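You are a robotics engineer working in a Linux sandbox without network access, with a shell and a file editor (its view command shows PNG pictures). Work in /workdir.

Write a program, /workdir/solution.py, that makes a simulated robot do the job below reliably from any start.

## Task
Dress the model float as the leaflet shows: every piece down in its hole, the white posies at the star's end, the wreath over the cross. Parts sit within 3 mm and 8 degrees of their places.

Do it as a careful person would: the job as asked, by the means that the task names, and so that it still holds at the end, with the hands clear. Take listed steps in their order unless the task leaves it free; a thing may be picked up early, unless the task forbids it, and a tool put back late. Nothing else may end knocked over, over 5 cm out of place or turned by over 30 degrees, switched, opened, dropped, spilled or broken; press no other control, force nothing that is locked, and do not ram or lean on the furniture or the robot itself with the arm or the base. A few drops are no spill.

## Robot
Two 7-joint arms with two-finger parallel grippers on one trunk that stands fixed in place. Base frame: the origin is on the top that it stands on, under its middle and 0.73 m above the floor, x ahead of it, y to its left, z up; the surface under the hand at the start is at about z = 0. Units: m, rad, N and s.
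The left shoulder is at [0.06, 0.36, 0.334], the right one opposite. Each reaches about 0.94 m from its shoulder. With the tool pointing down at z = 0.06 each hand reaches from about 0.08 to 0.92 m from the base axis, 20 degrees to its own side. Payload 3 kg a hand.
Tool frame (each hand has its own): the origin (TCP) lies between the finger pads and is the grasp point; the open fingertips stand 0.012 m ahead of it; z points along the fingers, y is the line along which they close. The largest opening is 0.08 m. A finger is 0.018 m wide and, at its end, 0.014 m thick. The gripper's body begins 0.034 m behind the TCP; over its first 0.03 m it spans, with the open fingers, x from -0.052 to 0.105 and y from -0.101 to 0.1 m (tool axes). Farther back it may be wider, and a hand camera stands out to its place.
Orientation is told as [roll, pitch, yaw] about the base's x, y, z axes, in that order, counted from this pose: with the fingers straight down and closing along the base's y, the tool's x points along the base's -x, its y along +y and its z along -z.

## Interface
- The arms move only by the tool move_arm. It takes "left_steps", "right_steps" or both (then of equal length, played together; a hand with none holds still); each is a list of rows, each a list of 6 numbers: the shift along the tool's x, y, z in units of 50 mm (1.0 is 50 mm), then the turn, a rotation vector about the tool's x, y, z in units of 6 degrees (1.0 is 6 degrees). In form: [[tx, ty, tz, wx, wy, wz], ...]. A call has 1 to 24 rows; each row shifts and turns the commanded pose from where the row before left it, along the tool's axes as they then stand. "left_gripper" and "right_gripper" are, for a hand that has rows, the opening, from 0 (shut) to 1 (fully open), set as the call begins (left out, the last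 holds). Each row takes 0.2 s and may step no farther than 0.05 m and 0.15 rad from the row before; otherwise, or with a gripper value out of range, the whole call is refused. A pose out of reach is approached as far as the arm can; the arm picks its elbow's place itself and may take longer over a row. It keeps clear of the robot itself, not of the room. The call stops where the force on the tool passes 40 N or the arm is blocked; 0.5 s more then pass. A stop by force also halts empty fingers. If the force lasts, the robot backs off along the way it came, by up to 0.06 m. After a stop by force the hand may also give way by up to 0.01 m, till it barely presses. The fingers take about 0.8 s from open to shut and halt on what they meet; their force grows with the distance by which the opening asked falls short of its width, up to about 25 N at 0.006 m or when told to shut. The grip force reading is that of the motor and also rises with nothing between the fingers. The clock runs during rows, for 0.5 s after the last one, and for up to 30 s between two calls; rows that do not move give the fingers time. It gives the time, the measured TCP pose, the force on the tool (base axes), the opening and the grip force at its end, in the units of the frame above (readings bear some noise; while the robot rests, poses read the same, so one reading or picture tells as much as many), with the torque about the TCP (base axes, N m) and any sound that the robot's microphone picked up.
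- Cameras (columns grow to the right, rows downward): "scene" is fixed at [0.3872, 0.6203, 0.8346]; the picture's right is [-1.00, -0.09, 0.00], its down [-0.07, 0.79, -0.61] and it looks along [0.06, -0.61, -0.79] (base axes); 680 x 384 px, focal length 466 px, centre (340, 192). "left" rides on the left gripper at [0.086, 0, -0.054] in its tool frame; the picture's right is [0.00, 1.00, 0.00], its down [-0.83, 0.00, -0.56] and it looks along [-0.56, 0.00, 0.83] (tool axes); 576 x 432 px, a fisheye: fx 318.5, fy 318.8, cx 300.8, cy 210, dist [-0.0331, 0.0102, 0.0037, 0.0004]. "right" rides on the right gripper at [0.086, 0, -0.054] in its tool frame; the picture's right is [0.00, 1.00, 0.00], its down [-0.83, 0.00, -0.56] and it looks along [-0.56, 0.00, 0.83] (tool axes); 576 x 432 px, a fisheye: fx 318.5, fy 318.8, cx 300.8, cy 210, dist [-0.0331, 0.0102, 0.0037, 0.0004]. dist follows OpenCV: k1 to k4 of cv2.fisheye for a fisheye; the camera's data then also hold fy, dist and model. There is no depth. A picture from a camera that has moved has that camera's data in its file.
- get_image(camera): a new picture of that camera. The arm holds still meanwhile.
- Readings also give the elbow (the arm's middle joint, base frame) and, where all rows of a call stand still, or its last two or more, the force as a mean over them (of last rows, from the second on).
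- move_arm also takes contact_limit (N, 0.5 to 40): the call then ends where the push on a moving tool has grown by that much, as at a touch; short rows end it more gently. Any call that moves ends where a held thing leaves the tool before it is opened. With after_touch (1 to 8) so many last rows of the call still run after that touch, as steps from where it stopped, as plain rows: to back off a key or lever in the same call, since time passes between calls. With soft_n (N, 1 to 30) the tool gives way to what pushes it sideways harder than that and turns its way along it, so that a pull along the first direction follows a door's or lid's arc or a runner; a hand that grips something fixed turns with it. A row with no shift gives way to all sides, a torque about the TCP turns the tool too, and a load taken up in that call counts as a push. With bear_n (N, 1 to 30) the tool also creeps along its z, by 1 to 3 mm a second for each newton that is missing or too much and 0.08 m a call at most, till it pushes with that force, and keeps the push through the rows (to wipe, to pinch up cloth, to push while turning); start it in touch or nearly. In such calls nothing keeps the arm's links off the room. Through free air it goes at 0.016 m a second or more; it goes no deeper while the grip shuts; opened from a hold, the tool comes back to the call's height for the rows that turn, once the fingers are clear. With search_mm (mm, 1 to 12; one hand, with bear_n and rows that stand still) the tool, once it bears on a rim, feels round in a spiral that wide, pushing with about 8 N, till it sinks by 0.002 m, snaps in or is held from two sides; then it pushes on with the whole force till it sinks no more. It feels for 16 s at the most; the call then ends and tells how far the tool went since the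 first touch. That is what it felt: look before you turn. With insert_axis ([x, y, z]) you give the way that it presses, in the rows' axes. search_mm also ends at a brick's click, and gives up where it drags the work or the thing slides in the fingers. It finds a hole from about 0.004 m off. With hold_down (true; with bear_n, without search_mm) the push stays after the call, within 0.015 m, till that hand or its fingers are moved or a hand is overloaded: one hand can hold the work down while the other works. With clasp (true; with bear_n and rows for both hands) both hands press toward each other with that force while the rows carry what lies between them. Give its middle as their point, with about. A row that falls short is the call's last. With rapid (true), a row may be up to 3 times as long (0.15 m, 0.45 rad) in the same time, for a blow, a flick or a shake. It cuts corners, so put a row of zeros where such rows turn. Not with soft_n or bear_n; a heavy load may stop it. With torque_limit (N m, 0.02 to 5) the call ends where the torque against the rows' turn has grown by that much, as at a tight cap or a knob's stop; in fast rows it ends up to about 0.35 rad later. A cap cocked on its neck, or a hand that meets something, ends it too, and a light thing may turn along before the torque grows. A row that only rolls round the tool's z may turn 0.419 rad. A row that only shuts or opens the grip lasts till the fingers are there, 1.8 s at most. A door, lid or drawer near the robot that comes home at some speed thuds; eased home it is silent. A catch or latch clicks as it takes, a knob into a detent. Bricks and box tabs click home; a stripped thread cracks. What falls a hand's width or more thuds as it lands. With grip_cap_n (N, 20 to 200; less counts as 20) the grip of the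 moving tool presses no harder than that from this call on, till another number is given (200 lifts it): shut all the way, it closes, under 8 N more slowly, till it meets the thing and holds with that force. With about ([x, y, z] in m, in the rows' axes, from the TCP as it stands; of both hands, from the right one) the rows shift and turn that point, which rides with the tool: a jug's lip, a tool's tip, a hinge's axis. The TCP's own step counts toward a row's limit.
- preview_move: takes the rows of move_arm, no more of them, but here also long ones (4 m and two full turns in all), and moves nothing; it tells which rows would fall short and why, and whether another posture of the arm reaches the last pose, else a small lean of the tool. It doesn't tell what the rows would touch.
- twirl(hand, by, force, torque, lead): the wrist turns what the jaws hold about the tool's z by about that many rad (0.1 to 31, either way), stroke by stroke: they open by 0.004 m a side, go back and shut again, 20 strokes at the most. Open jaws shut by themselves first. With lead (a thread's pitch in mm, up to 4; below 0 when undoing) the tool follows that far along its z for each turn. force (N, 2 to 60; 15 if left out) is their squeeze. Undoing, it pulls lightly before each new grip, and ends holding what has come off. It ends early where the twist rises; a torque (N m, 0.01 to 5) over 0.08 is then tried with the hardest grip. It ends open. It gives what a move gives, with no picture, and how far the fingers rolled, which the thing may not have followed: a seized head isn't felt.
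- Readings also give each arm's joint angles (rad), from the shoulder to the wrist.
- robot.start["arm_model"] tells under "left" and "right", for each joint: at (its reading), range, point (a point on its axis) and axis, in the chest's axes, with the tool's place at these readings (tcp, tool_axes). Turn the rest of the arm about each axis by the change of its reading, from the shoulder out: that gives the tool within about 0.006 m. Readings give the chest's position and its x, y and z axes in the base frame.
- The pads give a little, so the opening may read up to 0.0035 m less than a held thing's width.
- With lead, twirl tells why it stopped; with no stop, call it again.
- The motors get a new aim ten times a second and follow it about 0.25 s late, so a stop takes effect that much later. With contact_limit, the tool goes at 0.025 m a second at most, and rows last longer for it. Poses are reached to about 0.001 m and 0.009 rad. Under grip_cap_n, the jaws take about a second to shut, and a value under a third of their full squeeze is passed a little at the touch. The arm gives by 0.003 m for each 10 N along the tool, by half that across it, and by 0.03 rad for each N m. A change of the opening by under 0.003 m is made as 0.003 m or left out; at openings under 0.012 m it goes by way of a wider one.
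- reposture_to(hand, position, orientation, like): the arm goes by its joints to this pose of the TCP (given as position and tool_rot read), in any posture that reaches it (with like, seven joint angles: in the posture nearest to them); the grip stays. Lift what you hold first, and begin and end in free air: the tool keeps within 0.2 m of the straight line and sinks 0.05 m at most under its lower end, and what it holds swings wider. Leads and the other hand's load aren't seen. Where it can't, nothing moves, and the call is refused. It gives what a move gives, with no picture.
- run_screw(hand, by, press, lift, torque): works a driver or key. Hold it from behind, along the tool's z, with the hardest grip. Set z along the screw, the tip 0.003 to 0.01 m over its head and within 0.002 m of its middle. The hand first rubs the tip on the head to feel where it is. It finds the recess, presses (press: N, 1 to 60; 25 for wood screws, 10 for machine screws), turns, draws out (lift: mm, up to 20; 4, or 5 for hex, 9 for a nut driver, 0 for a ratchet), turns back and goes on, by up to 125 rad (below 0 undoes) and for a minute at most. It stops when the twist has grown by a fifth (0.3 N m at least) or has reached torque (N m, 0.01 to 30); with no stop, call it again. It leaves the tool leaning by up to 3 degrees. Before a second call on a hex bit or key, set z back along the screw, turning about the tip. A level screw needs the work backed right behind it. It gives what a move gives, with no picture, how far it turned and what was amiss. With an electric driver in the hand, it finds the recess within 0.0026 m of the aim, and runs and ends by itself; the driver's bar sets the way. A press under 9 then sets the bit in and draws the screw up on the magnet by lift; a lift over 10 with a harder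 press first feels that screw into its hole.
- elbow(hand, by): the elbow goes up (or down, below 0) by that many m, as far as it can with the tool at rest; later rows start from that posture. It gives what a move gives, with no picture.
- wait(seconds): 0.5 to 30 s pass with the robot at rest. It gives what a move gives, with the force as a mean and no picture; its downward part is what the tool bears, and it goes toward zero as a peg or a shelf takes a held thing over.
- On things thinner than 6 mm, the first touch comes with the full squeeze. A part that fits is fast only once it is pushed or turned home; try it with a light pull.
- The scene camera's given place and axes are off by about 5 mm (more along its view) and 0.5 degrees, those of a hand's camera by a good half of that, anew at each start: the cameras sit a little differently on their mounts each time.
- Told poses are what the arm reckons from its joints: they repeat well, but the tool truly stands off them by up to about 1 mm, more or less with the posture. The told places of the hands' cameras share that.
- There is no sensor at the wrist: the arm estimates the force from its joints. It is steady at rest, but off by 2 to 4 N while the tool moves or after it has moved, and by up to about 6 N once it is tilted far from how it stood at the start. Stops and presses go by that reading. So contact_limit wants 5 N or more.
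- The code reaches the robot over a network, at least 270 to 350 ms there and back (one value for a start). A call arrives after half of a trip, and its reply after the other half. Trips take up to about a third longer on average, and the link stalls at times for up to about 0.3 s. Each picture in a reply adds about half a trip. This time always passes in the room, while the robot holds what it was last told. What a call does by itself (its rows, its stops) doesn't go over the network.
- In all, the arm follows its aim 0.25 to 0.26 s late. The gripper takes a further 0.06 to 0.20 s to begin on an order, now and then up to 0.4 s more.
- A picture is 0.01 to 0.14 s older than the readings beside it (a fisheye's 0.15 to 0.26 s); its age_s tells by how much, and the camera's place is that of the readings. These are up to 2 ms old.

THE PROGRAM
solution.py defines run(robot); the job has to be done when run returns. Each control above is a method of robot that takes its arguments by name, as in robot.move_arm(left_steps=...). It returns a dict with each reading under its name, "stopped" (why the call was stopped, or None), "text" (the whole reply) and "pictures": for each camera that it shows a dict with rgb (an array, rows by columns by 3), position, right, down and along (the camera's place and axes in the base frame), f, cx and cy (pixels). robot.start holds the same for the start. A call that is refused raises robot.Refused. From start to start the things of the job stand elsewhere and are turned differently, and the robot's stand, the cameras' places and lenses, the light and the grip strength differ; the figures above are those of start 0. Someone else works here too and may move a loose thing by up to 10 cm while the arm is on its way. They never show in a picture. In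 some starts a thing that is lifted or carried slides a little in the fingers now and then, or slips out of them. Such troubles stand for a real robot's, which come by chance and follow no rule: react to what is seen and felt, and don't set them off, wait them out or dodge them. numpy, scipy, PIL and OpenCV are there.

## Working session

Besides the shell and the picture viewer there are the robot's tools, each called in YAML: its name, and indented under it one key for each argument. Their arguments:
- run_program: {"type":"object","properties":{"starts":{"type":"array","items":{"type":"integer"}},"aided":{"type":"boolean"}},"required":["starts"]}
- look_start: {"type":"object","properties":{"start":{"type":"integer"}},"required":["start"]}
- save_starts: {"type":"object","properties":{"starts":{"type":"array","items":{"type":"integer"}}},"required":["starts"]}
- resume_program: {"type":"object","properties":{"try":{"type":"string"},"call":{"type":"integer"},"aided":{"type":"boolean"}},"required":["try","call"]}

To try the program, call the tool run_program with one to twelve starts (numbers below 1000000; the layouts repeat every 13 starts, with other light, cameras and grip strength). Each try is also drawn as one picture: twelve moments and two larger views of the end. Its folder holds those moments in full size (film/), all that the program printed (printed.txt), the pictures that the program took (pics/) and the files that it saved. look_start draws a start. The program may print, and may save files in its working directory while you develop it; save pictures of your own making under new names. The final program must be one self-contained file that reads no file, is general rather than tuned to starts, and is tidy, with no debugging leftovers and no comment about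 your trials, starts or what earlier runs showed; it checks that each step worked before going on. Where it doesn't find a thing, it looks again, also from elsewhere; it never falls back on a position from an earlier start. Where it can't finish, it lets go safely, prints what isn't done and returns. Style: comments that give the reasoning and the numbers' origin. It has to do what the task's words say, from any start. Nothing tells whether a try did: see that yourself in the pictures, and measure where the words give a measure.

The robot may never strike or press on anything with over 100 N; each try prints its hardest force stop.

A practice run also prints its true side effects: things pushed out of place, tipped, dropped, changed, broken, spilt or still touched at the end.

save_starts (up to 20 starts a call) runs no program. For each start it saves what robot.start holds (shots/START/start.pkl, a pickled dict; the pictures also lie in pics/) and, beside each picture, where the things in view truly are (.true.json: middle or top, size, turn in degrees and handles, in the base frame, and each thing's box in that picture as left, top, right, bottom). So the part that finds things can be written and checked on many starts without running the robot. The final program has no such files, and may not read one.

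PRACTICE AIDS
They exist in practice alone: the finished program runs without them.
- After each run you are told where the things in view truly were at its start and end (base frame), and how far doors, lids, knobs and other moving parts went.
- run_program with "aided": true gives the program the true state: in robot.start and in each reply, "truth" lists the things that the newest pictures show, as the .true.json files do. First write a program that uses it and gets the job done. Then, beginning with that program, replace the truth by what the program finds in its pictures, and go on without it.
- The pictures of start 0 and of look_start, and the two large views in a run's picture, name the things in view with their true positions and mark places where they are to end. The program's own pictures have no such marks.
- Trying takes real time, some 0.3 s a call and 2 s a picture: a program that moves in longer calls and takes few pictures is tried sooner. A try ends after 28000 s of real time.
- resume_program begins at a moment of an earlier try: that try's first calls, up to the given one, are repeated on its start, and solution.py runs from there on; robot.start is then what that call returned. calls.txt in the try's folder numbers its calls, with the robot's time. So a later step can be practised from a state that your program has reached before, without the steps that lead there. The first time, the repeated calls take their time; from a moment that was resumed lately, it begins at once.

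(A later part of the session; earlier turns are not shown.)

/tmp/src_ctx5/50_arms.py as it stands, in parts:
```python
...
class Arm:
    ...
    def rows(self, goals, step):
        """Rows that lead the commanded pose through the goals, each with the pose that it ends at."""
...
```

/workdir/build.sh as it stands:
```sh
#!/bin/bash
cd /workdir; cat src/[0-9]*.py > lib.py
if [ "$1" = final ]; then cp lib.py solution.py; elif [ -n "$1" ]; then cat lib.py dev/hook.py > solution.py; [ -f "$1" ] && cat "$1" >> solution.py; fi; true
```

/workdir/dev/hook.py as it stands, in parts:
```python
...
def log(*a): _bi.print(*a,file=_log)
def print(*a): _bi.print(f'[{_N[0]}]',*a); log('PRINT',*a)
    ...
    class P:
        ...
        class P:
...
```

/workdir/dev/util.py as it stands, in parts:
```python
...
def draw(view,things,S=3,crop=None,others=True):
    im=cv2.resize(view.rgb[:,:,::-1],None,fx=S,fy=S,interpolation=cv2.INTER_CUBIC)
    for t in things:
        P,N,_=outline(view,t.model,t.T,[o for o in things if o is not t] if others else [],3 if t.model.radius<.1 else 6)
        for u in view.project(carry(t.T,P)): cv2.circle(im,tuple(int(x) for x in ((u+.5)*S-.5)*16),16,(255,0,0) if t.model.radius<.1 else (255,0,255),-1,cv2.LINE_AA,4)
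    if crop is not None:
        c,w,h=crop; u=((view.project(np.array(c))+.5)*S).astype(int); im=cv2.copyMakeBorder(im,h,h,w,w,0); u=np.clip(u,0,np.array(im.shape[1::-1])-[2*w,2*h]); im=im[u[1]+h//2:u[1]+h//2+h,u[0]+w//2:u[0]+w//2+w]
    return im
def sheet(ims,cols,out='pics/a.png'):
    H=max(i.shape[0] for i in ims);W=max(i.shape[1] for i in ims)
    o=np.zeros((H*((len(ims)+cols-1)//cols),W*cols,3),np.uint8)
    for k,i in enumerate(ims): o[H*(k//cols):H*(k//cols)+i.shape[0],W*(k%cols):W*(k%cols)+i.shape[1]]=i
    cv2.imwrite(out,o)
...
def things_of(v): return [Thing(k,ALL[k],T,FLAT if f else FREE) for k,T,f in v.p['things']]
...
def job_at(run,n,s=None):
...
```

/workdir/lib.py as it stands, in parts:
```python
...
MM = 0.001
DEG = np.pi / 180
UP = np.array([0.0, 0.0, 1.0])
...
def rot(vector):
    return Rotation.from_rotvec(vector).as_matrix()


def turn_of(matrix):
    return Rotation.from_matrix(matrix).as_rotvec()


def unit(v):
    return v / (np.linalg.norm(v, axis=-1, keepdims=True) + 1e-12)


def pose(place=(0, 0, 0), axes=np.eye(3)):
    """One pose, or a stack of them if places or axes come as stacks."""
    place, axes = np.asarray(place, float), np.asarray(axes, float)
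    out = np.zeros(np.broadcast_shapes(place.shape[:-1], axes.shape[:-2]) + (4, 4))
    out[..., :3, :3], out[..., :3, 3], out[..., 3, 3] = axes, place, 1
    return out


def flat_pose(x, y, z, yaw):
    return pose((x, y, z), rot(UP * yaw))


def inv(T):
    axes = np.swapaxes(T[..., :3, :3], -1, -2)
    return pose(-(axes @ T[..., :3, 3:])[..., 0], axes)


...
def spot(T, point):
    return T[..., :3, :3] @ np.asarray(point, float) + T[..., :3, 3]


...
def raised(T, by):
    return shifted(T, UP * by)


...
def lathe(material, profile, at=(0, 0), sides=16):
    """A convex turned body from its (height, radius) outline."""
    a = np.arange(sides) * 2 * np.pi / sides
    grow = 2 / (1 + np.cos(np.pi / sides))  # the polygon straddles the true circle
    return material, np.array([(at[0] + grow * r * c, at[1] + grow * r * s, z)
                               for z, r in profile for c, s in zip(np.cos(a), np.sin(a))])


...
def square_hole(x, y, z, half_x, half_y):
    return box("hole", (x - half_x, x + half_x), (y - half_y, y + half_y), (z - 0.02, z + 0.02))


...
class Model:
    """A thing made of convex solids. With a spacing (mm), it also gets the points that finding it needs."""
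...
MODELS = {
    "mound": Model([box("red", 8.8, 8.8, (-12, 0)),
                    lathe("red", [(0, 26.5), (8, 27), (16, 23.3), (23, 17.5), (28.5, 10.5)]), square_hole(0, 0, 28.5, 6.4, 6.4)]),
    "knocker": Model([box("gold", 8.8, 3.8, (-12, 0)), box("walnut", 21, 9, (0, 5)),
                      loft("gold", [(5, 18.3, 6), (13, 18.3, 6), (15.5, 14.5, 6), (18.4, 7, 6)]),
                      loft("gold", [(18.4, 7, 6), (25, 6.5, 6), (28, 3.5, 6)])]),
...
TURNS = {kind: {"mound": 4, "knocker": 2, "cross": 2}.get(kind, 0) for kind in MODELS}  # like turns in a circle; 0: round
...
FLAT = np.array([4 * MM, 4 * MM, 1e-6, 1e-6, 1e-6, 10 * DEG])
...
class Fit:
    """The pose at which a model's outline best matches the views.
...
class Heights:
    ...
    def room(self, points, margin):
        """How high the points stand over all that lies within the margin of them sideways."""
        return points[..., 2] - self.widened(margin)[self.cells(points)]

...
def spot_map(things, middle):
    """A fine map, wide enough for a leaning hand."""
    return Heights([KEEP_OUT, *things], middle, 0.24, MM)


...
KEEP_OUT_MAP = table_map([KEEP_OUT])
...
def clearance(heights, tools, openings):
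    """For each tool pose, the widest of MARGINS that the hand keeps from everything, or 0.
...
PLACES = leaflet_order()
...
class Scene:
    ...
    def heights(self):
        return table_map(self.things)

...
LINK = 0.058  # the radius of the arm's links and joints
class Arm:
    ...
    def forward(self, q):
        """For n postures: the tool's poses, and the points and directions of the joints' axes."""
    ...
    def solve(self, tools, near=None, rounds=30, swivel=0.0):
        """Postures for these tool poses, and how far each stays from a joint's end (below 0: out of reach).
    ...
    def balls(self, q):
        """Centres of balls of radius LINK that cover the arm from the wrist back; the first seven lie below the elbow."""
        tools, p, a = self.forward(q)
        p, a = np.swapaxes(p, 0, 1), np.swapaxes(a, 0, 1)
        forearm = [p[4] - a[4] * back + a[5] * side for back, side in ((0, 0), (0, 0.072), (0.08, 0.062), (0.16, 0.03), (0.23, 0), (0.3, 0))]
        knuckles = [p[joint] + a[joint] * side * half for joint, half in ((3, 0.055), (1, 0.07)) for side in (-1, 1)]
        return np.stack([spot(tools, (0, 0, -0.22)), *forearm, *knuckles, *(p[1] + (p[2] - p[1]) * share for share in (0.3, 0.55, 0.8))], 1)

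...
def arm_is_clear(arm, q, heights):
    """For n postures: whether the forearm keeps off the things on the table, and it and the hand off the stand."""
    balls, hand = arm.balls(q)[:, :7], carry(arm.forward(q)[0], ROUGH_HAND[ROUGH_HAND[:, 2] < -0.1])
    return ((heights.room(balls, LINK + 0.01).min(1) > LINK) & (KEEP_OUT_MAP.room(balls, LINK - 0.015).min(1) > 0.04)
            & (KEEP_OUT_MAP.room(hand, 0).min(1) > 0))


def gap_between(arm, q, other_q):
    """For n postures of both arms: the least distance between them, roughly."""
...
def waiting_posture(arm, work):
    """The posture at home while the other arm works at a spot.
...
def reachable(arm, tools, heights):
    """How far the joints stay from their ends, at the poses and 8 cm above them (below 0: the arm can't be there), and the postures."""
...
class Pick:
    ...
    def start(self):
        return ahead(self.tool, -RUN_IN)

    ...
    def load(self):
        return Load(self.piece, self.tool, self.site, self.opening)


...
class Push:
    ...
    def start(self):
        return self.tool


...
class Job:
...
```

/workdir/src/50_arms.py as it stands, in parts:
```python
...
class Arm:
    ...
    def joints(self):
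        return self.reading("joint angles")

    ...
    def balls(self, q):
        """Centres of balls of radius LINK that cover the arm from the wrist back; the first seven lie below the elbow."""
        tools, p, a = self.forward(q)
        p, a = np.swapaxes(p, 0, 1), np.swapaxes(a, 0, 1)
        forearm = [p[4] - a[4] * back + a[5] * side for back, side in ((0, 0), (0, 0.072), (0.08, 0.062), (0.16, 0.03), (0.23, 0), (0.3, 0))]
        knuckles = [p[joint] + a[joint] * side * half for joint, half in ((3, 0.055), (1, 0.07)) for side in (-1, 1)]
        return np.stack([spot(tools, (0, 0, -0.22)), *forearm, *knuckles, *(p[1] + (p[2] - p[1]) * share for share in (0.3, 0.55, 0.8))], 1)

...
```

```bash
cd /workdir; for s in 0 5 2; do echo == $s; grep -vE '^      |look (left|right)' runs/015_start$s/log.txt | tail -n 150 | grep -B12 -A2 -m1 "can't get there from" | cut -c1-220; done;  grep -vE '^      |look (left|right)' runs/015_start10/log.txt | grep -B6 -A3 -m2 "PREVIEW" | cut -c1-260
```

```text
== 0
    [2533] t5161 l repo n0 [565.7 598.2 396. ] q [ 1.   0.  -1.4  1.9  0.   1.2 -0.8] F [ 4. -2. -3.] w79.5   
    [2534] t5162 r move n1 [476.9 126.6 198.2] q [ 0.4  0.5  0.5  1.8 -0.3  0.9 -2.8] F [ 1.  1. -2.] w34.7   
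    [2536] t5165 r move n11 grip=1.0 [154.  197.1 167.4] q [ 0.7  0.3  0.7  2.2 -0.4  0.6 -2.7] F [ 1.  0. -1.] w80.1   
  chose <lantern [150. 189.  53.] right head50 m9.0 tilt0 op35 sk0 ptilt0> 1.0s
    [2539] t5170 r move n8 grip=0.44 [151.1 189.5 124.9] q [ 0.7  0.4  0.7  2.2 -0.5  0.6 -2.7] F [ 1.  1. -0.] w34.7   
    [2541] t5174 r move n4 cont=6 [149.6 187.5  69.9] q [ 0.8  0.6  0.6  2.2 -0.6  0.6 -2.6] F [ 2. -0. -0.] w34.7   
    [2542] t5175 r move n1 grip=0.0 [149.4 187.4  69.6] q [ 0.8  0.6  0.6  2.2 -0.6  0.6 -2.6] F [ 2. -0. -0.] w26.0   
    [2543] t5177 r move n6 [149.8 187.4  99.9] q [ 0.7  0.5  0.7  2.2 -0.5  0.6 -2.6] F [ 2.  1. -2.] w26.0   
> seat right lantern@[-83. 127.] 
    [2545] t5181 l repo n0 [400.1 520.  380. ] q [-0.4 -0.6 -0.1  2.5 -0.   1.2 -0.4] F [ 1. -1. -3.] w79.5   
    [2546] PREVIEW right hand would fall short: row 2, 3, 4, 5, 6, 7 (row 2: the arm would meet the other arm; short by 0.023 m and 0.0 rad; another posture of the arm reaches the last pose)
    [2547] t5183 r move n7 [149.6 187.5 157.8] q [ 0.9  0.3  0.5  2.2 -0.2  0.7 -2.8] F [ 2.  0. -1.] w26.0   
PRINT Setback: the right hand didn't get to its aim: it can't get there from its posture.
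> seat right lantern@[-83. 127.] 
    [2548] PREVIEW right hand would fall short: row 1, 2, 3, 4, 5 (row 1: the arm would meet the other arm; short by 0.036 m and 0.0 rad; another posture of the arm reaches the last pose)
== 5
    [1165] t2372 r move n6 grip=1.0 [112.  188.  115.2] q [ 0.8  0.4  0.6  2.3 -0.5  0.4  0.1] F [ 3. -2.  0.] w80.0   
    [1168] t2377 r move n18 grip=1.0 [145.5 216.6 115.9] q [ 0.5  0.7  0.9  2.1 -0.6  0.7 -1.1] F [ 3. -1.  1.] w80.0   
    [1171] t2381 r move n10 grip=1.0 [143.7 210.6 115.8] q [ 0.5  0.6  0.9  2.1 -0.6  0.6 -1. ] F [ 3. -2. -2.] w80.0   
  chose <lantern [106. 229.  11.] right foot23 m4.5 tilt20 op33 sk2 ptilt90> 4.3s
    [1174] t2390 r move n12 grip=0.41 [128.7 218.3  70. ] q [ 0.5  0.8  0.9  2.1 -0.6  0.5 -1. ] F [ 3. -1.  0.] w32.5   
    [1176] t2394 r move n4 cont=6 [121.6 221.8  16.5] q [ 0.6  0.9  0.7  2.1 -0.6  0.4 -1. ] F [ 3. -3.  0.] w32.5   
    [1177] t2395 r move n1 grip=0.0 [121.7 221.6  16.6] q [ 0.6  0.9  0.7  2.1 -0.6  0.4 -1. ] F [ 3. -3.  0.] w24.5   
    [1178] t2397 r move n6 [122.2 221.8  46.5] q [ 0.5  0.8  0.8  2.1 -0.6  0.4 -1. ] F [ 3. -2. -1.] w24.5   
> hand_over right  
    [1180] t2402 l repo n0 [400.4 520.3 380.4] q [-0.4 -0.6 -0.1  2.5 -0.   1.2 -0.4] F [ 2. -0.  1.] w80.0   
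    NOPATH right [122. 222.  46.] [535.  34. 296.]
    [1181] t2404 r move n7 [123.3 221.4 197.4] q [ 0.2  0.6  1.2  2.1 -0.4  0.7 -1.1] F [ 4. -2.  0.] w24.5   
PRINT Setback: the right hand didn't get to its aim: it can't get there from its posture.
> hand_over right  
    [1182] PREVIEW right hand would fall short: row 1, 2, 3, 4, 5, 6 (row 1: the arm would meet the other arm; short by 0.038 m and 0.0 rad; another posture of the arm reaches the last pose)
== 2
    [859] t1783 r move n20 grip=1.0 [162.  218.4 130.1] q [ 0.4  0.7  1.   2.  -0.6  0.8 -1.4] F [-0. -2. -1.] w79.7   
    [862] t1788 r move n14 grip=1.0 [161.9 212.5 130. ] q [ 0.4  0.7  0.9  2.1 -0.6  0.7 -1.2] F [-0. -2. -1.] w79.7   
  chose <lantern [110. 222.  15.] right head50 m3.0 tilt37 op52 sk31 ptilt95> 3.7s
    [865] t1798 r move n24 grip=0.65 [110.6 208.1 127.1] q [0.6 0.6 0.8 2.2 0.2 0.6 0.3] F [ 1. -1. -2.] w51.8   
    [867] t1803 r move n19 grip=0.65 [113.1 210.7  71.9] q [0.7 0.6 0.7 2.2 0.7 0.4 1.1] F [-1. -3. -1.] w51.8   
    [869] t1807 r move n4 cont=6 [101.2 218.3  19.3] q [0.8 0.8 0.7 2.1 0.7 0.3 1. ] F [-0. -2. -0.] w51.8   
    [870] t1809 r move n1 grip=0.0 [101.7 218.2  19. ] q [0.8 0.8 0.7 2.1 0.7 0.3 1. ] F [ 0. -2. -1.] w24.6   
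    [871] t1811 r move n6 [101.4 217.7  49. ] q [0.7 0.7 0.7 2.2 0.7 0.3 1.1] F [ 2. -3. -2.] w24.6   
> lay_down right
    [873] t1816 l repo n0 [399.9 520.2 379.8] q [-0.4 -0.6 -0.1  2.5 -0.   1.2 -0.4] F [-1.  0. -1.] w79.7   
    NOPATH right [101. 218.  49.] [ 501. -463.  129.]
    [874] t1818 r move n7 [101.2 217.2 168.4] q [0.6 0.4 0.8 2.2 0.7 0.5 1.2] F [ 0. -0. -3.] w24.6   
PRINT Setback: the right hand didn't get to its aim: it can't get there from its posture.
> lay_down right
    [875] PREVIEW right hand would fall short: row 1, 2, 3, 4, 5, 6 (row 1: the arm would meet the other arm; short by 0.04 m and 0.0 rad; another posture of the arm reaches the last pose)
    [2090] t4465 r move n16 grip=1.0 [ 629.6 -277.2  225. ] q [-0.2  0.3  0.4  2.  -0.4  1.  -1.1] F [-1.  1. -1.] w79.7   
  searched: missing {'white posy': 1} ['lantern[ 620. -251.   54.] 0.64']
> search [  42. -156.   24.]
    [2093] t4472 r move n22 [ 400.5 -519.   380. ] q [-0.5 -0.6  0.1  2.5  0.   1.2 -0.5] F [ 0.  0. -1.] w79.7   
    [2094] t4476 r repo n0 [ 565.1 -598.6  396.1] q [ 1.4  0.  -1.9  1.9  0.   1.2 -0.8] F [ 1.  1. -1.] w79.7   
    [2096] t4482 l move n24 grip=1.0 [435.7 126.8 571.7] q [ 0.1 -0.3  0.5  1.7 -0.2  1.7 -0.9] F [ 2.  2. -1.] w80.0   
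    [2097] PREVIEW left hand would fall short: row 20 (row 20: the arm would meet the robot's body; short by 0.023 m and 0.052 rad; another posture of the arm reaches the last pose)
    [2098] t4484 l move n1 [435.9 127.2 571.8] q [ 0.1 -0.3  0.5  1.7 -0.2  1.7 -0.9] F [ 2.  2. -2.] w80.0   
PRINT Setback: the left arm's order was refused: it found no way there; nothing moved.
> survey
--
    [2189] t4659 r move n24 grip=1.0 [145.1 183.4 169. ] q [0.5 0.5 0.9 2.1 0.  0.9 0.8] F [ 1.  2. -1.] w79.7   
    [2191] t4662 r move n10 grip=1.0 [133.1 193.7 181.2] q [0.5 0.4 0.9 2.2 0.3 0.8 1.2] F [ 0.  2. -1.] w79.7   
    [2193] t4665 l repo n0 [565.6 598.  396.1] q [ 0.5  0.  -1.   1.9  0.   1.2 -0.8] F [ 1.  1. -0.] w80.0   
    NOPATH right [133. 194. 181.] [ 99. 181. 183.]
    [2194] t4667 r move n4 [133.2 194.6 332.2] q [0.4 0.1 1.  2.  0.5 1.1 1.3] F [-0.  3. -0.] w79.7   
    [2195] t4670 r repo n0 [ 99.2 181.4 336.2] q [ 1.3  0.1  0.3  1.8 -0.   1.4  0. ] F [-0. -0. -2.] w79.7   
    [2196] PREVIEW right hand would fall short: row 1, 2, 3, 4 (row 1: the arm would meet the other arm; short by 0.02 m and 0.0 rad; no clear posture reaches the last pose from here; it does with the tool turned by [0.017, 0.262, -0.07] rad about the base axe
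> search [300. -80.  12.]
    NOPATH right [ 99. 181. 336.] [ 400. -520.  380.]
    [2197] t4671 r move n1 [ 99.  181.  336.4] q [ 1.3  0.1  0.3  1.9 -0.   1.4  0. ] F [ 0.  1. -1.] w79.7   
```

```bash
cd /workdir; sed -n 60,72p runs/015_start5/calls.txt | cut -c1-420; python3 - <<'E'
import re,glob
import numpy as np
for run in ('015_start5','015_start2','015_start10'):
    T={}
    for l in open(f'runs/{run}/calls.txt'):
        m=re.match(r'\s*(\d+)\D+?([\d.]+) s',l)
        if m: T[int(m[1])]=float(m[2])
    last={}; out=[]
    for l in open(f'runs/{run}/log.txt'):
        m=re.match(r'\s+\[(\d+)\] t\d+ (\w) (\w+) .* q \[([^\]]*)\]',l)
        if m:
            q=np.array(m[4].split(),float); n=int(m[1])
            if m[3]=='repo' and m[2] in last and n in T: out.append((round(np.abs(q-last[m[2]]).max(),1),round(T[n]-T[n-1],1)))
            last[m[2]]=q
    print(run,[(float(a),b) for a,b in sorted(out)[::2]][:45])
E
```

```text
60 119.4 s get_image
61 120.1 s preview_move
62 124.5 s move_arm
63 124.8 s get_image
64 125.5 s preview_move
65 129.9 s move_arm
66 130.2 s get_image
67 134.5 s preview_move
68 139.7 s move_arm
69 142.5 s reposture_to
70 143.0 s preview_move
71 148.6 s move_arm
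72 148.8 s preview_move
015_start5 [(0.3, 1.5), (0.4, 1.6), (0.4, 1.7), (0.5, 1.8), (0.6, 1.9), (0.7, 2.1), (0.7, 2.9), (0.8, 2.4), (0.8, 6.4), (0.9, 4.0), (0.9, 6.4), (1.3, 5.1), (1.6, 4.9), (1.6, 8.5)]
015_start2 [(0.6, 1.9), (0.6, 2.0), (1.1, 2.8), (1.1, 6.5), (1.1, 22.1), (1.5, 3.2), (1.5, 5.0), (2.3, 5.2)]
015_start10 [(0.0, 0.3), (0.0, 0.4), (0.0, 1.7), (0.0, 2.0), (0.0, 2.2), (0.0, 4.4), (0.1, 0.8), (0.1, 2.3), (0.3, 0.4), (0.3, 0.4), (0.3, 0.7), (0.3, 1.7), (0.3, 3.3), (0.3, 4.5), (0.4, 0.4), (0.4, 0.4), (0.4, 0.7), (0.4, 1.7), (0.4, 1.8), (0.4, 3.3), (0.4, 4.4), (0.5, 1.9), (0.5, 2.0), (0.6, 0.3), (0.6, 0.3), (0.6, 0.4), (0.6, 0.7), (0.6, 4.0), (0.6, 4.3), (0.6, 5.7), (0.7, 3.4), (0.7, 4.8), (0.8, 0.3), (0.8, 0.4), (0.8, 0.7), (0.8, 2.3), (0.8, 3.6), (0.8, 4.7), (0.9, 0.5), (0.9, 1.1), (0.9, 3.5), (0.9, 5.6), (1.0, 2.5), (1.2, 0.3), (1.2, 0.4)]
```

```bash
cd /workdir; export OMP_NUM_THREADS=1 OPENBLAS_NUM_THREADS=1; ls /tmp/prep*.pkl | wc -l; ./build.sh; cat > dev/d1.py <<'E'
from dev.util import *
for run,n,kind in (('015_start5',219,'pink posy'),('015_start5',262,'pink posy'),('015_start12',158,'knocker'),('015_start10',51,'knocker'),('015_start2',141,'knocker'),('015_start0',364,'pink posy'),('015_start10',424,'white posy')):
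    J,v=job_at(run,n); S=J.scene; arm=[a for a in J.arms if a.load][0]; L=arm.load
    print(run,n,arm.side,L.kind,(L.T[:3,3]*1e3).round(1),L.T[:3,2].round(2))
    for place in PLACES:
        if place.kind==kind and place not in S.seated:
            goal=S.goal(place); count=TURNS[kind] or 36
            tools=goal @ pose((0, 0, 0), rot(np.outer(np.arange(count) * 2 * np.pi / count, UP))) @ inv(L.T)
            m=clearance(spot_map(S.things,goal[:3,3]),tools,L.opening); sp,q=reachable(arm,tools,S.heights()); q0,sp0=arm.solve(tools)
            print('  ',(goal[:3,3]*1e3).round(),'\n   m',(m*1e3).astype(int),'\n   sp',(sp*10).round().astype(int),'\n   sp0',(sp0*10).round().astype(int))
E
python -m dev.d1
```

```text
13
015_start5 219 left pink posy [-10.2  -1.4  43.4] [ 0.22  0.02 -0.98]
   [292.  -2.  80.] 
   m [9 9 9 9 6 4 2 0 0 0 0 6 9 9 9 9 9 9 9 9 9 9 9 9 9 4 0 0 0 0 4 9 9 9 9 9] 
   sp [-10 -10 -10 -10 -10 -10 -10 -10 -10 -10 -10 -10 -10 -10 -10 -10 -10 -10 -10 -10 -10 -10 -10 -10 -10 -10 -10 -10 -10 -10 -10 -10 -10 -10 -10 -10] 
   sp0 [ 5  6  6  6  6  5  5  5  5  5  5  4  4  4  4  3  1 -1 -2  1  3  3  3  3  3  3  4  4  4  4  4  5  5  5  5  5]
015_start5 262 left pink posy [ 1.2  0.6 44.8] [-0.02  0.01 -1.  ]
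   [291.  -4.  80.] 
   m [9 9 9 9 9 9 9 9 4 0 1 1 0 4 9 9 9 9 9 9 9 9 9 9 9 9 4 0 0 0 0 3 9 9 9 9] 
   sp [-10 -10 -10 -10 -10 -10 -10 -10 -10 -10 -10 -10 -10 -10 -10 -10 -10 -10 -10 -10 -10 -10 -10 -10 -10 -10 -10 -10 -10 -10 -10 -10 -10 -10 -10 -10] 
   sp0 [-1  1  3  4  4  4  4  4  4  4  4  4  4  4  4  4  4  4  4  4  4  4  4  4  4  4  4  4  4  4  4  4  2  0 -2 -2]
015_start12 158 left knocker [ 6.8 -0.5 22.3] [-0.22  0.   -0.98]
   [369. -83.  80.] 
   m [0 1] 
   sp [-10 -10] 
   sp0 [6 7]
015_start10 51 left knocker [-1.  -0.1 22.5] [ 0.02  0.01 -1.  ]
   [506. 113.  80.] 
   m [6 6] 
   sp [-10 -10] 
   sp0 [7 4]
015_start2 141 left knocker [ 0.1  0.4 23. ] [ 0.02  0.01 -1.  ]
   [463.  72.  80.] 
   m [6 6] 
   sp [-10 -10] 
   sp0 [6 6]
015_start0 364 left pink posy [ 0.4  1.5 45.3] [-0.01 -0.   -1.  ]
   [356.   4.  80.] 
   m [9 3 0 0 0 0 4 9 9 9 9 9 9 9 9 9 9 9 9 3 0 2 2 1 6 9 9 9 9 9 9 9 9 9 9 9] 
   sp [-10 -10 -10 -10 -10 -10 -10 -10 -10 -10 -10 -10 -10 -10 -10 -10 -10 -10 -10 -10 -10 -10 -10 -10 -10 -10 -10 -10 -10 -10 -10 -10 -10 -10 -10 -10] 
   sp0 [ 5  5  5  5  5  5  4  2  0 -2 -2 -1  1  3  5  5  5  5  5  5  5  5  5  5  5  5  5  5  5  5  5  5  5  5  5  5]
015_start10 424 left white posy [-9.  -0.8 44. ] [ 0.2   0.01 -0.98]
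   [389.  99.  80.] 
   m [9 9 9 9 9 9 9 9 9 9 9 9 9 9 9 9 9 9 9 9 9 9 9 9 9 9 9 9 9 9 9 9 9 9 9 9] 
   sp [-10 -10 -10 -10 -10 -10 -10 -10 -10 -10 -10 -10 -10 -10 -10 -10 -10 -10 -10 -10 -10 -10 -10 -10 -10 -10 -10 -10 -10 -10 -10 -10 -10 -10 -10 -10] 
   sp0 [ 5  5  5  5  5  5  4  4  4  4  4  4  3  2  0 -2 -1  2  3  3  3  3  3  3  3  4  4  4  4  4  5  5  5  5  5  5]
```

```bash
cd /workdir; export OMP_NUM_THREADS=1 OPENBLAS_NUM_THREADS=1; cat > dev/d2.py <<'E'
from dev.util import *
J,v=job_at('015_start10',51); S=J.scene; arm=J.arms[0]; L=arm.load
goal=S.goal(PLACES[1]); tools=(goal@inv(L.T))[None]
for arm in J.arms:
    q,sp=arm.solve(tools); print(q,sp,arm.solve(raised(tools,.08),q,6)[1])
    b=arm.balls(q)[:,:7]; print(S.heights().room(b,LINK+.01),KEEP_OUT_MAP.room(b,LINK-.015))
    w=waiting_posture(arm.other,tools[0,:3,3])[None]; print(w,gap_between(arm,q,w),arm_is_clear(arm,q,S.heights()),reachable(arm,tools,S.heights()))
    print(arm.solve(raised(tools,.08),q,12)[1],arm.range.T)
E
python -m dev.d2
```

```text
[[ 0.45  0.3   0.05  2.36 -0.06  0.51 -0.08]] [0.68] [0.69]
[[ 0.21  0.2   0.23  0.16  0.06 -0.   -0.06]] [[0.32 0.31 0.31 0.24 0.17 0.11 0.05]]
[[-0.38 -0.57 -0.05  2.5  -0.03  1.21 -0.41]] [0.36] [False] (array([-1.]), array([[-0.01,  0.34,  0.49,  2.34, -0.35,  0.53,  0.13]]))
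[0.69] [[-2.86 -1.73 -2.86  0.1  -2.86 -0.58 -3.65]
 [ 2.86  1.73  2.86  3.04  2.86  3.12  2.08]]
[[ 0.74  0.61  0.08  1.83 -0.04  0.7   1.47]] [0.61] [0.62]
[[0.21 0.2  0.2  0.26 0.32 0.38 0.43]] [[0.32 0.31 0.31 0.37 0.43 0.48 0.54]]
[[-0.38 -0.57 -0.05  2.5  -0.03  1.21 -0.41]] [0.23] [ True] (array([0.61]), array([[ 0.74,  0.61,  0.08,  1.83, -0.04,  0.7 ,  1.47]]))
[0.61] [[-2.86 -1.73 -2.86  0.1  -2.86 -0.58 -3.65]
 [ 2.86  1.73  2.86  3.04  2.86  3.12  2.08]]
```

```bash
cd /workdir; export OMP_NUM_THREADS=1 OPENBLAS_NUM_THREADS=1; cat > dev/d2.py <<'E'
from dev.util import *
J,v=job_at('015_start10',51)
for arm in J.arms:
    q=np.array([[0,0,0,np.pi/2,0,np.pi/2,0]]); T,p,a=arm.forward(q); print(arm.side); print(np.c_[p[0]*1e3,a[0]].round(2)); print(T[0].round(2))
E
python -m dev.d2; git -C /workdir status 2>/dev/null | head -2
```

```text
left
[[ 59.9  359.9  334.1    0.     0.    -1.  ]
 [ 59.9  359.9  334.1    0.     1.     0.  ]
 [ 59.94 359.88 650.11   0.    -0.    -1.  ]
 [142.4  359.93 650.17   0.     1.    -0.  ]
 [526.4  359.86 732.65  -1.     0.     0.  ]
 [526.4  359.86 732.65   0.     1.     0.  ]
 [614.43 359.84 625.6    0.    -0.     1.  ]]
[[-1.    0.   -0.    0.61]
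 [ 0.    1.    0.    0.36]
 [ 0.    0.   -1.    0.53]
 [ 0.    0.    0.    1.  ]]
right
[[  59.9  -360.1   334.1     0.      0.      1.  ]
 [  59.9  -360.1   334.1    -0.      1.      0.  ]
 [  59.9  -360.05  650.1    -0.     -0.      1.  ]
 [ 142.37 -360.14  650.09    0.      1.      0.  ]
 [ 526.36 -360.15  732.61    1.     -0.     -0.  ]
 [ 526.36 -360.15  732.61    0.      1.     -0.  ]
 [ 614.38 -360.18  625.59   -0.     -0.     -1.  ]]
[[-1.    0.   -0.    0.61]
 [ 0.    1.   -0.   -0.36]
 [ 0.   -0.   -1.    0.53]
 [ 0.    0.    0.    1.  ]]
```

```bash
cd /workdir; export OMP_NUM_THREADS=1 OPENBLAS_NUM_THREADS=1; python - <<'E'
from dev.sub import *
sub('src/50_arms.py',"""        forearm = [p[4] - a[4] * back + a[5] * side for""","""        along = unit(a[4] * np.sum(a[4] * (p[4] - p[3]), -1, keepdims=True))  # the two arms count this joint opposite ways
        forearm = [p[4] - along * back + a[5] * side for""")
E
./build.sh; ls runs/015_start12/film | head -20; ls runs/015_start12 | grep -v '^v' ; cat shots/3/pics/000_scene.json | head -c 600; python - <<'E'
from dev.util import *
ims=[]
for s in (0,3):
    r=Rb(); r.start=load(f'shots/{s}/start.pkl'); J=Job(r); p=r.start['pictures']['scene']; im=cv2.resize(np.asarray(p['rgb'])[:,:,::-1],None,fx=1.5,fy=1.5)
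    for a in J.arms:
        for b in a.balls(a.joints[None])[0]:
            d=b-p['position']; z=d@p['along']
            if z>.05: cv2.circle(im,(int(1.5*(p['cx']+p['f']*(d@p['right'])/z)),int(1.5*(p['cy']+p['f']*(d@p['down'])/z))),int(1.5*p['f']*LINK/z),(0,255,0),1)
    ims.append(im)
sheet(ims,2)
E
```

```text
00_0s.png
01_116s.png
02_440s.png
03_977s.png
04_1489s.png
05_2284s.png
06_3471s.png
07_4279s.png
08_5269s.png
09_6478s.png
10_8375s.png
11_9875s.png
calls.txt
film
film.png
log.txt
pics
printed.txt
solution.py
{"position": [0.1043, 0.6562, 0.6505], "right": [-0.8458, -0.5334, 0.0], "down": [-0.3209, 0.5088, -0.7989], "along": [0.4261, -0.6757, -0.6015], "f": 418.0, "cx": 340.0, "cy": 192.0, "age_s": 0.033}
```

View /workdir/pics/a.png

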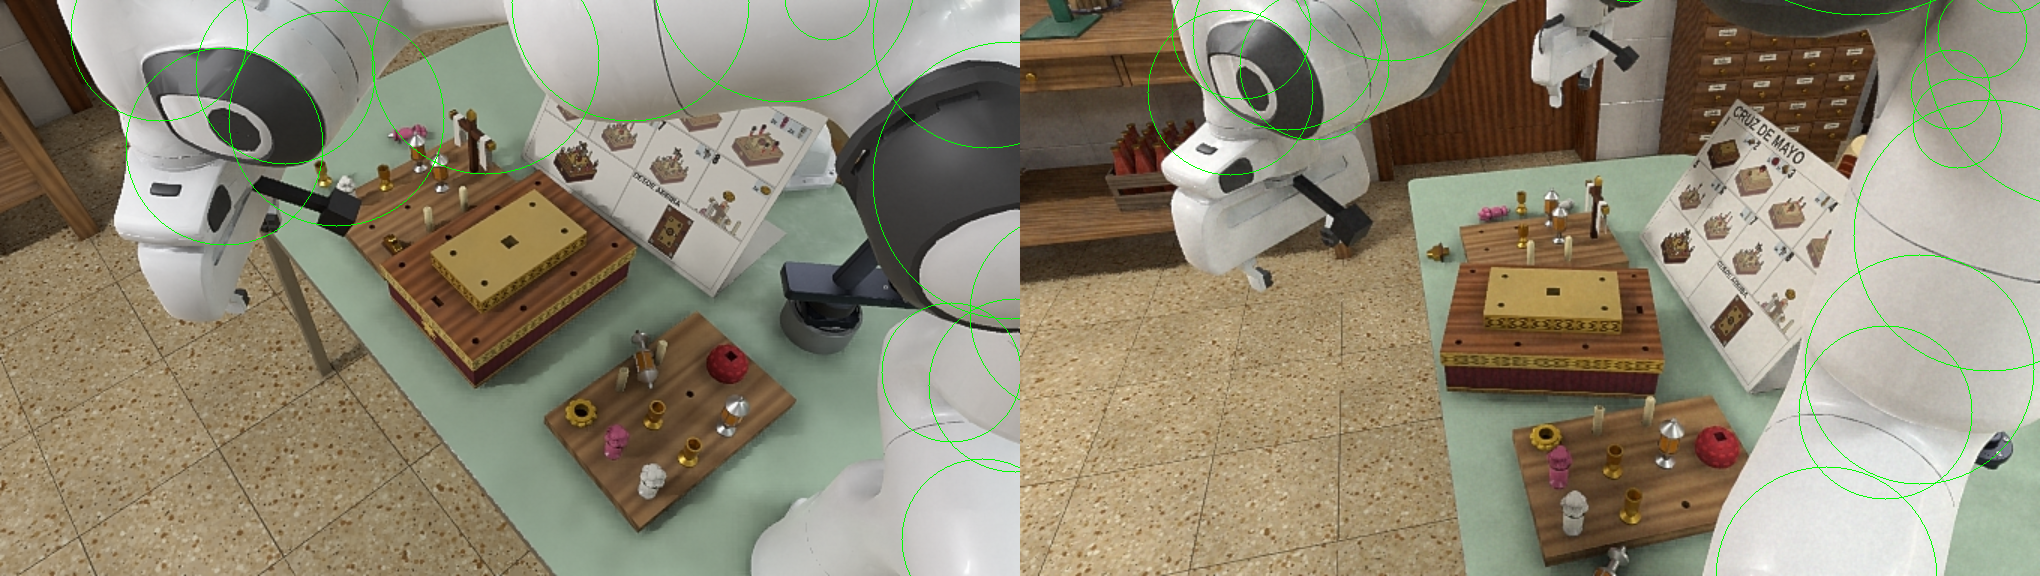

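```bash
cd /workdir; export OMP_NUM_THREADS=1 OPENBLAS_NUM_THREADS=1; cat > dev/h4.py <<'E'
from dev.util import *
C=load('/tmp/carries.pkl')
S3=np.array([2.5*MM,.7*MM,2.5*MM,1*DEG,5*DEG,2*DEG]); TI=np.array([.2*MM,.7*MM,.2*MM,.3*DEG,.3*DEG,.3*DEG])
for c in C:
    if len(c['rows'])<4 or c['run'][:3]!='015': continue
    m=MODELS[c['kind']]; s=f"{c['run'][4:]} {c['kind'][:9]:9} {c['h'][0]} v{c['rows'][0][0]}"; rows=c['rows']; rows=rows[:4] if len(rows)<12 else rows[::len(rows)//9]
    d0=None
    for n,tool,t,w,tt in rows:
        v=rv(c['run'],n); P=c['prior']
        f=Fit(m,tool@P,[v],S3,tool,spreads=(5,2.5,1.5)); g=Fit(m,tool@P,[v],TI,tool,spreads=(1.5,))
        T=inv(tool)@f.T; d=(T-P)[:3,3]*1e3; pit=turn_of(T[:3,:3]@P[:3,:3].T)[1]/DEG
        tr=(spot(inv(tool),t['centre'])-spot(P,m.centre))*1e3
        s+=f" | {d[0]:4.1f} {d[2]:4.1f} {pit:3.0f} s{g.support*100:.0f}>{f.support*100:.0f}"+(f" T{tr[0]:.0f},{tr[1]:.0f},{tr[2]:.0f}" if len(c['rows'])>=12 else '')
    print(s)
E
python -m dev.h4
```

```text
start0 candlesti r v287 |  1.3 -0.4  -0 s63>80 |  1.0 -0.7   0 s60>71 |  0.9 -0.6  -0 s64>71 |  1.1 -0.7   0 s56>66
start0 candlesti r v295 |  1.2 -1.2  -0 s55>65 |  1.5 -1.1  -0 s61>68 |  1.5 -0.9  -0 s60>67 |  1.3 -1.1  -0 s63>70
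start0 candlesti r v303 |  2.1 -1.1  -0 s55>68 |  2.5 -1.2  -0 s41>71 |  2.3 -0.8  -0 s54>76 |  2.6 -0.9  -0 s48>75
start0 white pos r v323 | -0.5 -0.1  -0 s63>68 | -1.1 -0.1   1 s63>74 | -1.4 -1.3  -2 s51>68 | -0.7 -0.2  -1 s58>62
start0 pink posy r v331 |  0.2 -0.2   1 s68>69 |  1.5  0.2   2 s68>72 |  0.3 -0.3   0 s63>65 | -0.4 -0.8  -2 s54>59
start0 white pos r v339 |  0.7 -0.2   2 s74>76 |  0.1 -0.7   2 s68>78 |  0.4 -0.1   2 s70>73 |  0.7  0.3   1 s67>69
start0 pink posy l v363 |  1.1 -0.6   1 s66>73 T-1,0,1 |  1.2  0.1   0 s74>79 T-1,-1,0 | -2.8  0.1  -0 s48>68 T-1,-2,-1 | -2.8 -0.5  -1 s42>50 T-1,-3,-1 | -2.9 -1.0  -4 s46>63 T-1,-4,-1 | -1.9 -0.7  -3 s46>49 T-1,-4,-2 |  0.3 -0.5   2 s44>48 T-2,-4,-3 | -2.4 -0.3  -2 s43>47 T-2,-4,-1 |  3.3 -3.0   5 s23>40 T-7,-5,-3 |  5.4 -4.3   8 s23>36 T-10,-5,-3
start0 lantern   r v647 | -1.3  0.9   2 s36>50 |  0.4 -1.2   0 s48>64 |  0.7 -1.0   0 s53>70 |  0.1 -1.4   0 s43>69
start0 lantern   r v655 | -0.3 -1.3   0 s33>53 |  0.5 -0.3   2 s47>61 | -0.1 -0.8   1 s51>61 | -0.5 -1.0   0 s41>60
start10 knocker   l v50 | -0.6 -1.3  -4 s82>85 T1,-0,0 |  0.5  0.3  -6 s35>84 T-0,0,2 | -1.5  0.0  -8 s56>84 T-0,0,2 | -3.4  0.8  -8 s60>83 T-2,-0,3 | -5.3  2.9  -8 s51>72 T-1,0,6 | -1.5  2.8  -0 s54>64 T-6,-1,12 | -4.3  0.6  -9 s50>67 T-9,-0,14 |  4.3 -1.0   8 s44>55 T-10,-0,14 | -8.3 -0.4 -23 s40>56 T-9,-0,15 |  5.3 -2.6   8 s38>57 T-10,-0,15
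start10 pink posy r v336 |  1.2 -1.2   1 s69>73 |  2.6 -2.0   1 s69>78 |  2.4 -0.5   2 s70>76 |  2.3 -0.5   1 s65>72
start10 white pos r v344 | -0.4 -0.5   1 s57>67 |  1.0  0.3   2 s68>77 |  0.8 -0.2   2 s68>72 |  0.8  0.0   2 s66>70
start10 white pos l v356 | -0.5 -0.3  -1 s70>81 | -0.7  0.6  -1 s75>82 | -0.8  0.5  -1 s81>84 | -1.6  0.3  -1 s75>82
start10 pink posy r v383 |  0.3 -0.5  -1 s76>77 |  0.5 -0.3  -2 s72>78 |  1.4 -0.6   0 s72>78 |  1.2 -0.5   0 s65>69
start10 white pos l v423 |  1.2 -0.2   1 s79>82 T-0,0,0 | -1.5  0.6   1 s67>76 T-1,0,1 | -1.2  0.2   1 s76>83 T-1,1,0 |  4.1  1.1   8 s50>74 T2,2,0 |  3.2  0.8   7 s46>72 T2,2,0 |  1.4  0.1   5 s38>56 T-1,4,-0 |  1.6  0.8   6 s39>51 T-1,4,-1 | -0.7 -0.4   1 s30>35 T-3,4,-0 |  0.6 -1.2   1 s26>31 T-6,5,-1 |  6.2 -0.7   5 s26>36 T-9,5,-2
start10 lantern   r v599 | -0.2 -0.8  -0 s57>70 |  0.2 -0.8   0 s52>69 | -0.3 -0.5   1 s44>69 | -0.7 -0.6   0 s40>65
start10 lantern   r v617 |  1.4  0.6   1 s33>37 | -2.7  2.6   1 s61>69 | -2.7  2.3   0 s60>67 | -2.8  2.9   1 s59>69
start10 candlesti r v1420 |  1.5 -1.5  -0 s62>84 |  1.0 -1.3  -0 s45>68 |  0.5 -1.5  -1 s48>78 |  0.9 -1.3  -0 s46>78
start10 candlesti r v1428 |  1.2 -0.9  -0 s66>83 |  0.6 -1.2  -0 s43>67 |  0.7 -1.4  -1 s52>73 |  1.3 -1.5  -0 s58>76
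start10 candlesti r v1436 |  1.6 -0.7  -0 s52>79 |  2.5 -1.0  -0 s37>79 |  1.6 -0.7  -0 s53>81 |  2.7 -1.2  -0 s40>78
start12 knocker   l v157 |  2.0 -1.4   0 s78>84 T2,0,-1 |  1.8 -2.1   1 s74>84 T2,-0,-1 |  2.4 -1.7   2 s55>78 T1,0,-0 | -1.0  1.0   5 s68>79 T1,0,-1 |  0.0 -1.6  -4 s31>65 T-1,0,-1 | -0.3 -2.1  -6 s35>62 T-2,-1,-0 | -4.1  1.1  -6 s53>66 T-2,-1,-1 | -4.5  1.6  -7 s40>66 T-2,-0,-0 | -5.2  2.0  -8 s31>60 T-3,0,-0 | -3.2  1.4  -6 s43>64 T-4,0,0
start2 candlesti r v153 |  1.7 -1.2  -0 s58>81 |  1.5 -1.3  -0 s49>69 |  1.6 -1.3  -0 s54>74 |  1.8 -1.4  -0 s55>75
start2 candlesti r v161 |  1.4 -0.9  -0 s64>81 |  1.8 -0.9  -0 s53>76 |  2.2 -1.2  -0 s60>80 |  2.4 -1.3  -0 s60>79
start2 candlesti r v169 |  1.9 -1.0  -0 s38>73 |  0.7 -1.0  -0 s57>69 |  0.8 -1.7  -0 s55>71 | -0.7  0.3   1 s54>64
start5 candlesti r v158 |  1.2 -1.1  -1 s76>83 |  0.4 -1.0  -1 s62>73 |  0.5 -0.9  -1 s63>75 |  0.8 -0.3  -0 s69>72
start5 candlesti r v166 |  1.3 -1.3  -1 s69>78 |  1.2 -0.8  -1 s66>70 |  1.1 -1.2  -1 s74>81 |  1.2 -1.0  -0 s73>78
start5 candlesti r v174 |  1.5 -0.8  -0 s70>80 |  1.6 -1.1  -1 s74>80 |  2.0 -1.3  -0 s74>84 |  1.6 -1.0  -0 s73>79
start5 pink posy r v190 |  0.9 -0.2   1 s68>73 |  1.1 -0.2   1 s73>77 |  0.6 -0.3   1 s72>75 |  0.7  0.2   1 s67>70
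start5 white pos r v198 |  0.3 -0.5   1 s71>77 |  1.2 -0.8   1 s78>81 |  1.1 -0.7   1 s74>77 |  0.5 -0.5   1 s67>71
start5 white pos r v206 |  2.5 -2.3   3 s63>72 | -0.2 -3.1   1 s46>73 |  0.7 -1.5   2 s65>73 |  0.7 -1.4   1 s64>69
start5 pink posy r v279 |  0.7  0.0   0 s63>72 | -1.0  0.3  -0 s67>75 |  0.0  0.0   2 s65>77 |  0.6 -0.6   3 s64>74
start5 lantern   r v287 | -0.4 -1.2   0 s41>66 | -0.2 -0.2   2 s47>65 | -0.5 -0.9   1 s45>69 | -0.5 -1.1   0 s48>69
start5 lantern   r v295 | -0.2 -0.4   0 s66>70 | -0.7 -0.6   0 s51>73 | -0.5 -1.2  -0 s47>74 | -0.6 -1.1   0 s48>72
```

```bash
cd /workdir; export OMP_NUM_THREADS=1 OPENBLAS_NUM_THREADS=1; python - <<'E'
from dev.util import *
ims=[]
for run,n in (('015_start12',155),('015_start5',216),('015_start5',228)):
    v=rv(run,n); h=v.robot_parts[0]; v.robot_parts=[]
    c=spot(h.T,(0,0,-.012)); print(spot(inv(h.T),v.eye)*1e3)
    ims.append(draw(v,[h],4,(c,660,520)))
sheet(ims,3)
E
```

```text
[-94.98 160.38  19.04]
[-189.77  -17.66   43.91]
[-181.31   -0.66   56.1 ]
```

View /workdir/pics/a.png

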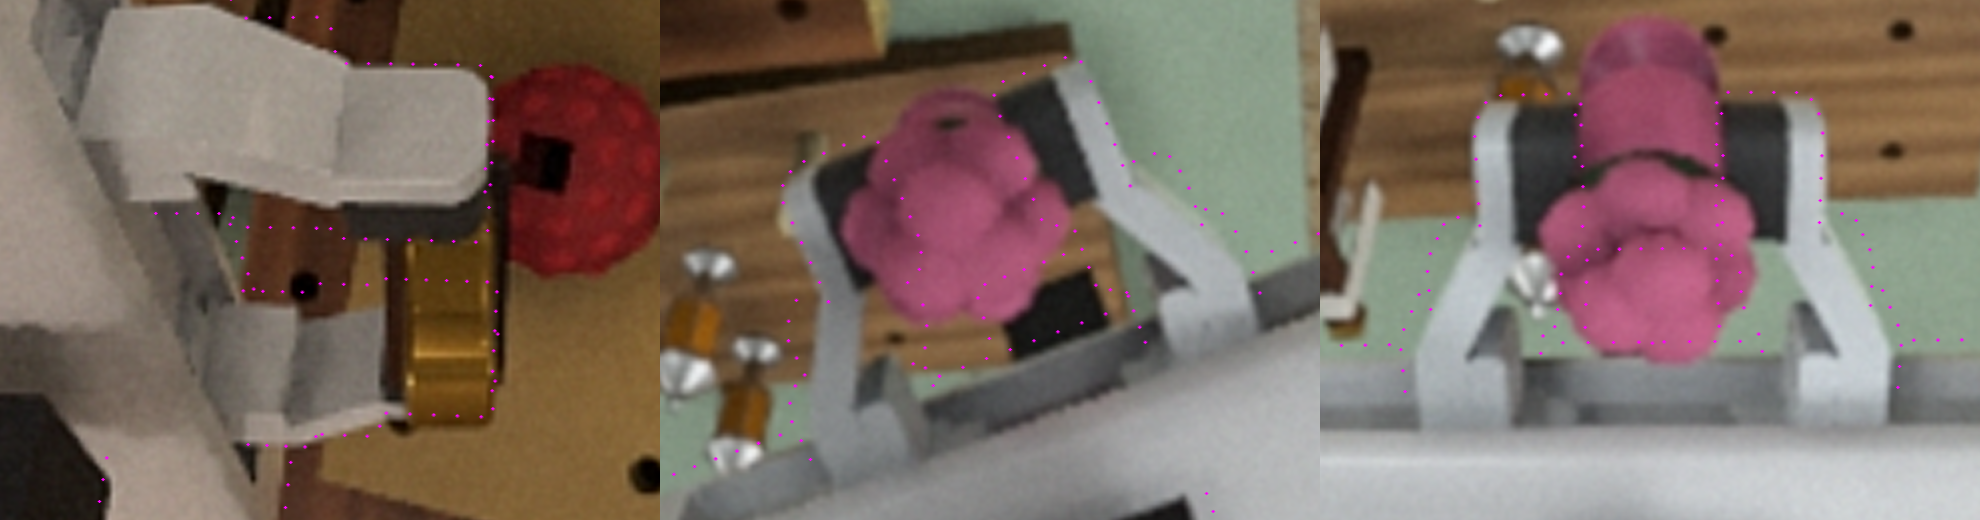

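```bash
cd /workdir; export OMP_NUM_THREADS=1 OPENBLAS_NUM_THREADS=1; cat > dev/m1.py <<'E'
from dev.util import *
import lib
from scipy.optimize import minimize
V=[]
for run,n in (('015_start5',19),('015_start5',20),('015_start12',19),('015_start12',20),('015_start2',20),('015_start0',41),('015_start0',42),('015_start12',24),('015_start12',25),('015_start5',24)):
    v=rv(run,n); t=[x for x in things_of(rv(run,n if n in(20,42) else n+(3 if n in(24,25) else 1))) if x.kind=='mound']
    if not t: continue
    T=t[0].T; T=flat_pose(*spot(T,(0,0,.01))[:2],.02 if T[2,3]>.016 else .012,np.arctan2(T[1,0],T[0,0])); V.append((v,T,FLAT,None))
for run,n,z in (('015_start5',21,34.7-20),('015_start12',21,None),('015_start2',21,None),('015_start0',43,None)):
    v=rv(run,n); G=v.p['load'][2]; V.append((v,v.tool@G,np.array([MM,.7*MM,1e-5,1e-4,1e-4,2*DEG]),v.tool))
    v=rv(run,n+1); V.append((v,v.tool@G,np.array([MM,.7*MM,1e-5,1e-4,1e-4,2*DEG]),v.tool))
def model(p): return Model([lathe("red",[(0,p[0]),(6,p[1]),(12,p[2]),(18,p[3]),(24,p[4]),(p[6],p[5])],sides=20),square_hole(0,0,p[6],p[7],p[7])],spacing=None)
def f(p,show=False):
    m=model(p); s=[Fit(m,T,[v],sl,fr,spreads=(3,1.5)).support for v,T,sl,fr in V]
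    if show: print(np.round(p,1),np.round(s,2),np.mean(s))
    return -np.mean(s)
p=np.array([26.5,26.8,25.1,21.7,16.3,10.5,28.5,6.4]); f(p,1); best=f(p)
for step in (1,.6,.3):
  for _ in range(2):
    for i in range(8):
        for s in (1,-1):
            q=p.copy(); q[i]+=s*step*(.4 if i==7 else 1); y=f(q)
            if y<best: p,best=q,y; break
  f(p,1)
m=model(p)
for v,T,sl,fr in V[-8:]:
    F=Fit(m,T,[v],np.array([2.5*MM,.7*MM,2.5*MM,1*DEG,5*DEG,2*DEG]),fr,spreads=(5,2.5,1.5)); print(((inv(fr)@F.T-inv(fr)@T)[:3,3]*1e3).round(1),(turn_of((inv(T)@F.T)[:3,:3])/DEG).round(1),round(F.support,2))
E
time python -m dev.m1
```

```text
[26.5 26.8 25.1 21.7 16.3 10.5 28.5  6.4] [0.68 0.59 0.54 0.54 0.63 0.58 0.5  0.85 0.84 0.83 0.54 0.55 0.5  0.52 0.52 0.54 0.43 0.59] 0.5984761978889731
[26.5 26.8 26.1 23.7 18.3 12.5 28.5  6.4] [0.76 0.69 0.65 0.66 0.73 0.72 0.63 0.85 0.86 0.91 0.63 0.67 0.61 0.6  0.65 0.64 0.52 0.72] 0.6944378798659449
[26.5 26.8 26.1 24.9 19.5 13.7 29.1  6.4] [0.77 0.73 0.66 0.71 0.78 0.75 0.66 0.85 0.84 0.91 0.77 0.78 0.73 0.69 0.78 0.78 0.65 0.78] 0.7562605672680563
[26.2 26.8 26.1 24.9 20.1 14.3 29.1  6.4] [0.77 0.76 0.67 0.73 0.79 0.76 0.69 0.85 0.85 0.92 0.8  0.8  0.75 0.71 0.8  0.79 0.66 0.8 ] 0.7729232945947508
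[ 0.4  0.5 -0.2] [-0.3  0.5  0. ] 0.8
[ 1.1 -1.7  0. ] [-0.5  0.3  0.1] 0.81
[ 0.2  0.8 -0. ] [0.  0.7 0. ] 0.75
[ 0.5 -0.7 -0.1] [-0.4  0.6  0.2] 0.71
[ 0.   1.4 -0.1] [0.  0.3 0.1] 0.8
[-0.3 -1.1 -0.2] [-0.4  0.2  0.2] 0.8
[ 0.1 -0.4 -0.2] [-0.   0.3  0. ] 0.67
[-1.1  1.3  0.4] [-0.5  0.1 -0.2] 0.81
real	0m12.188s
user	0m11.967s
sys	0m0.153s
```

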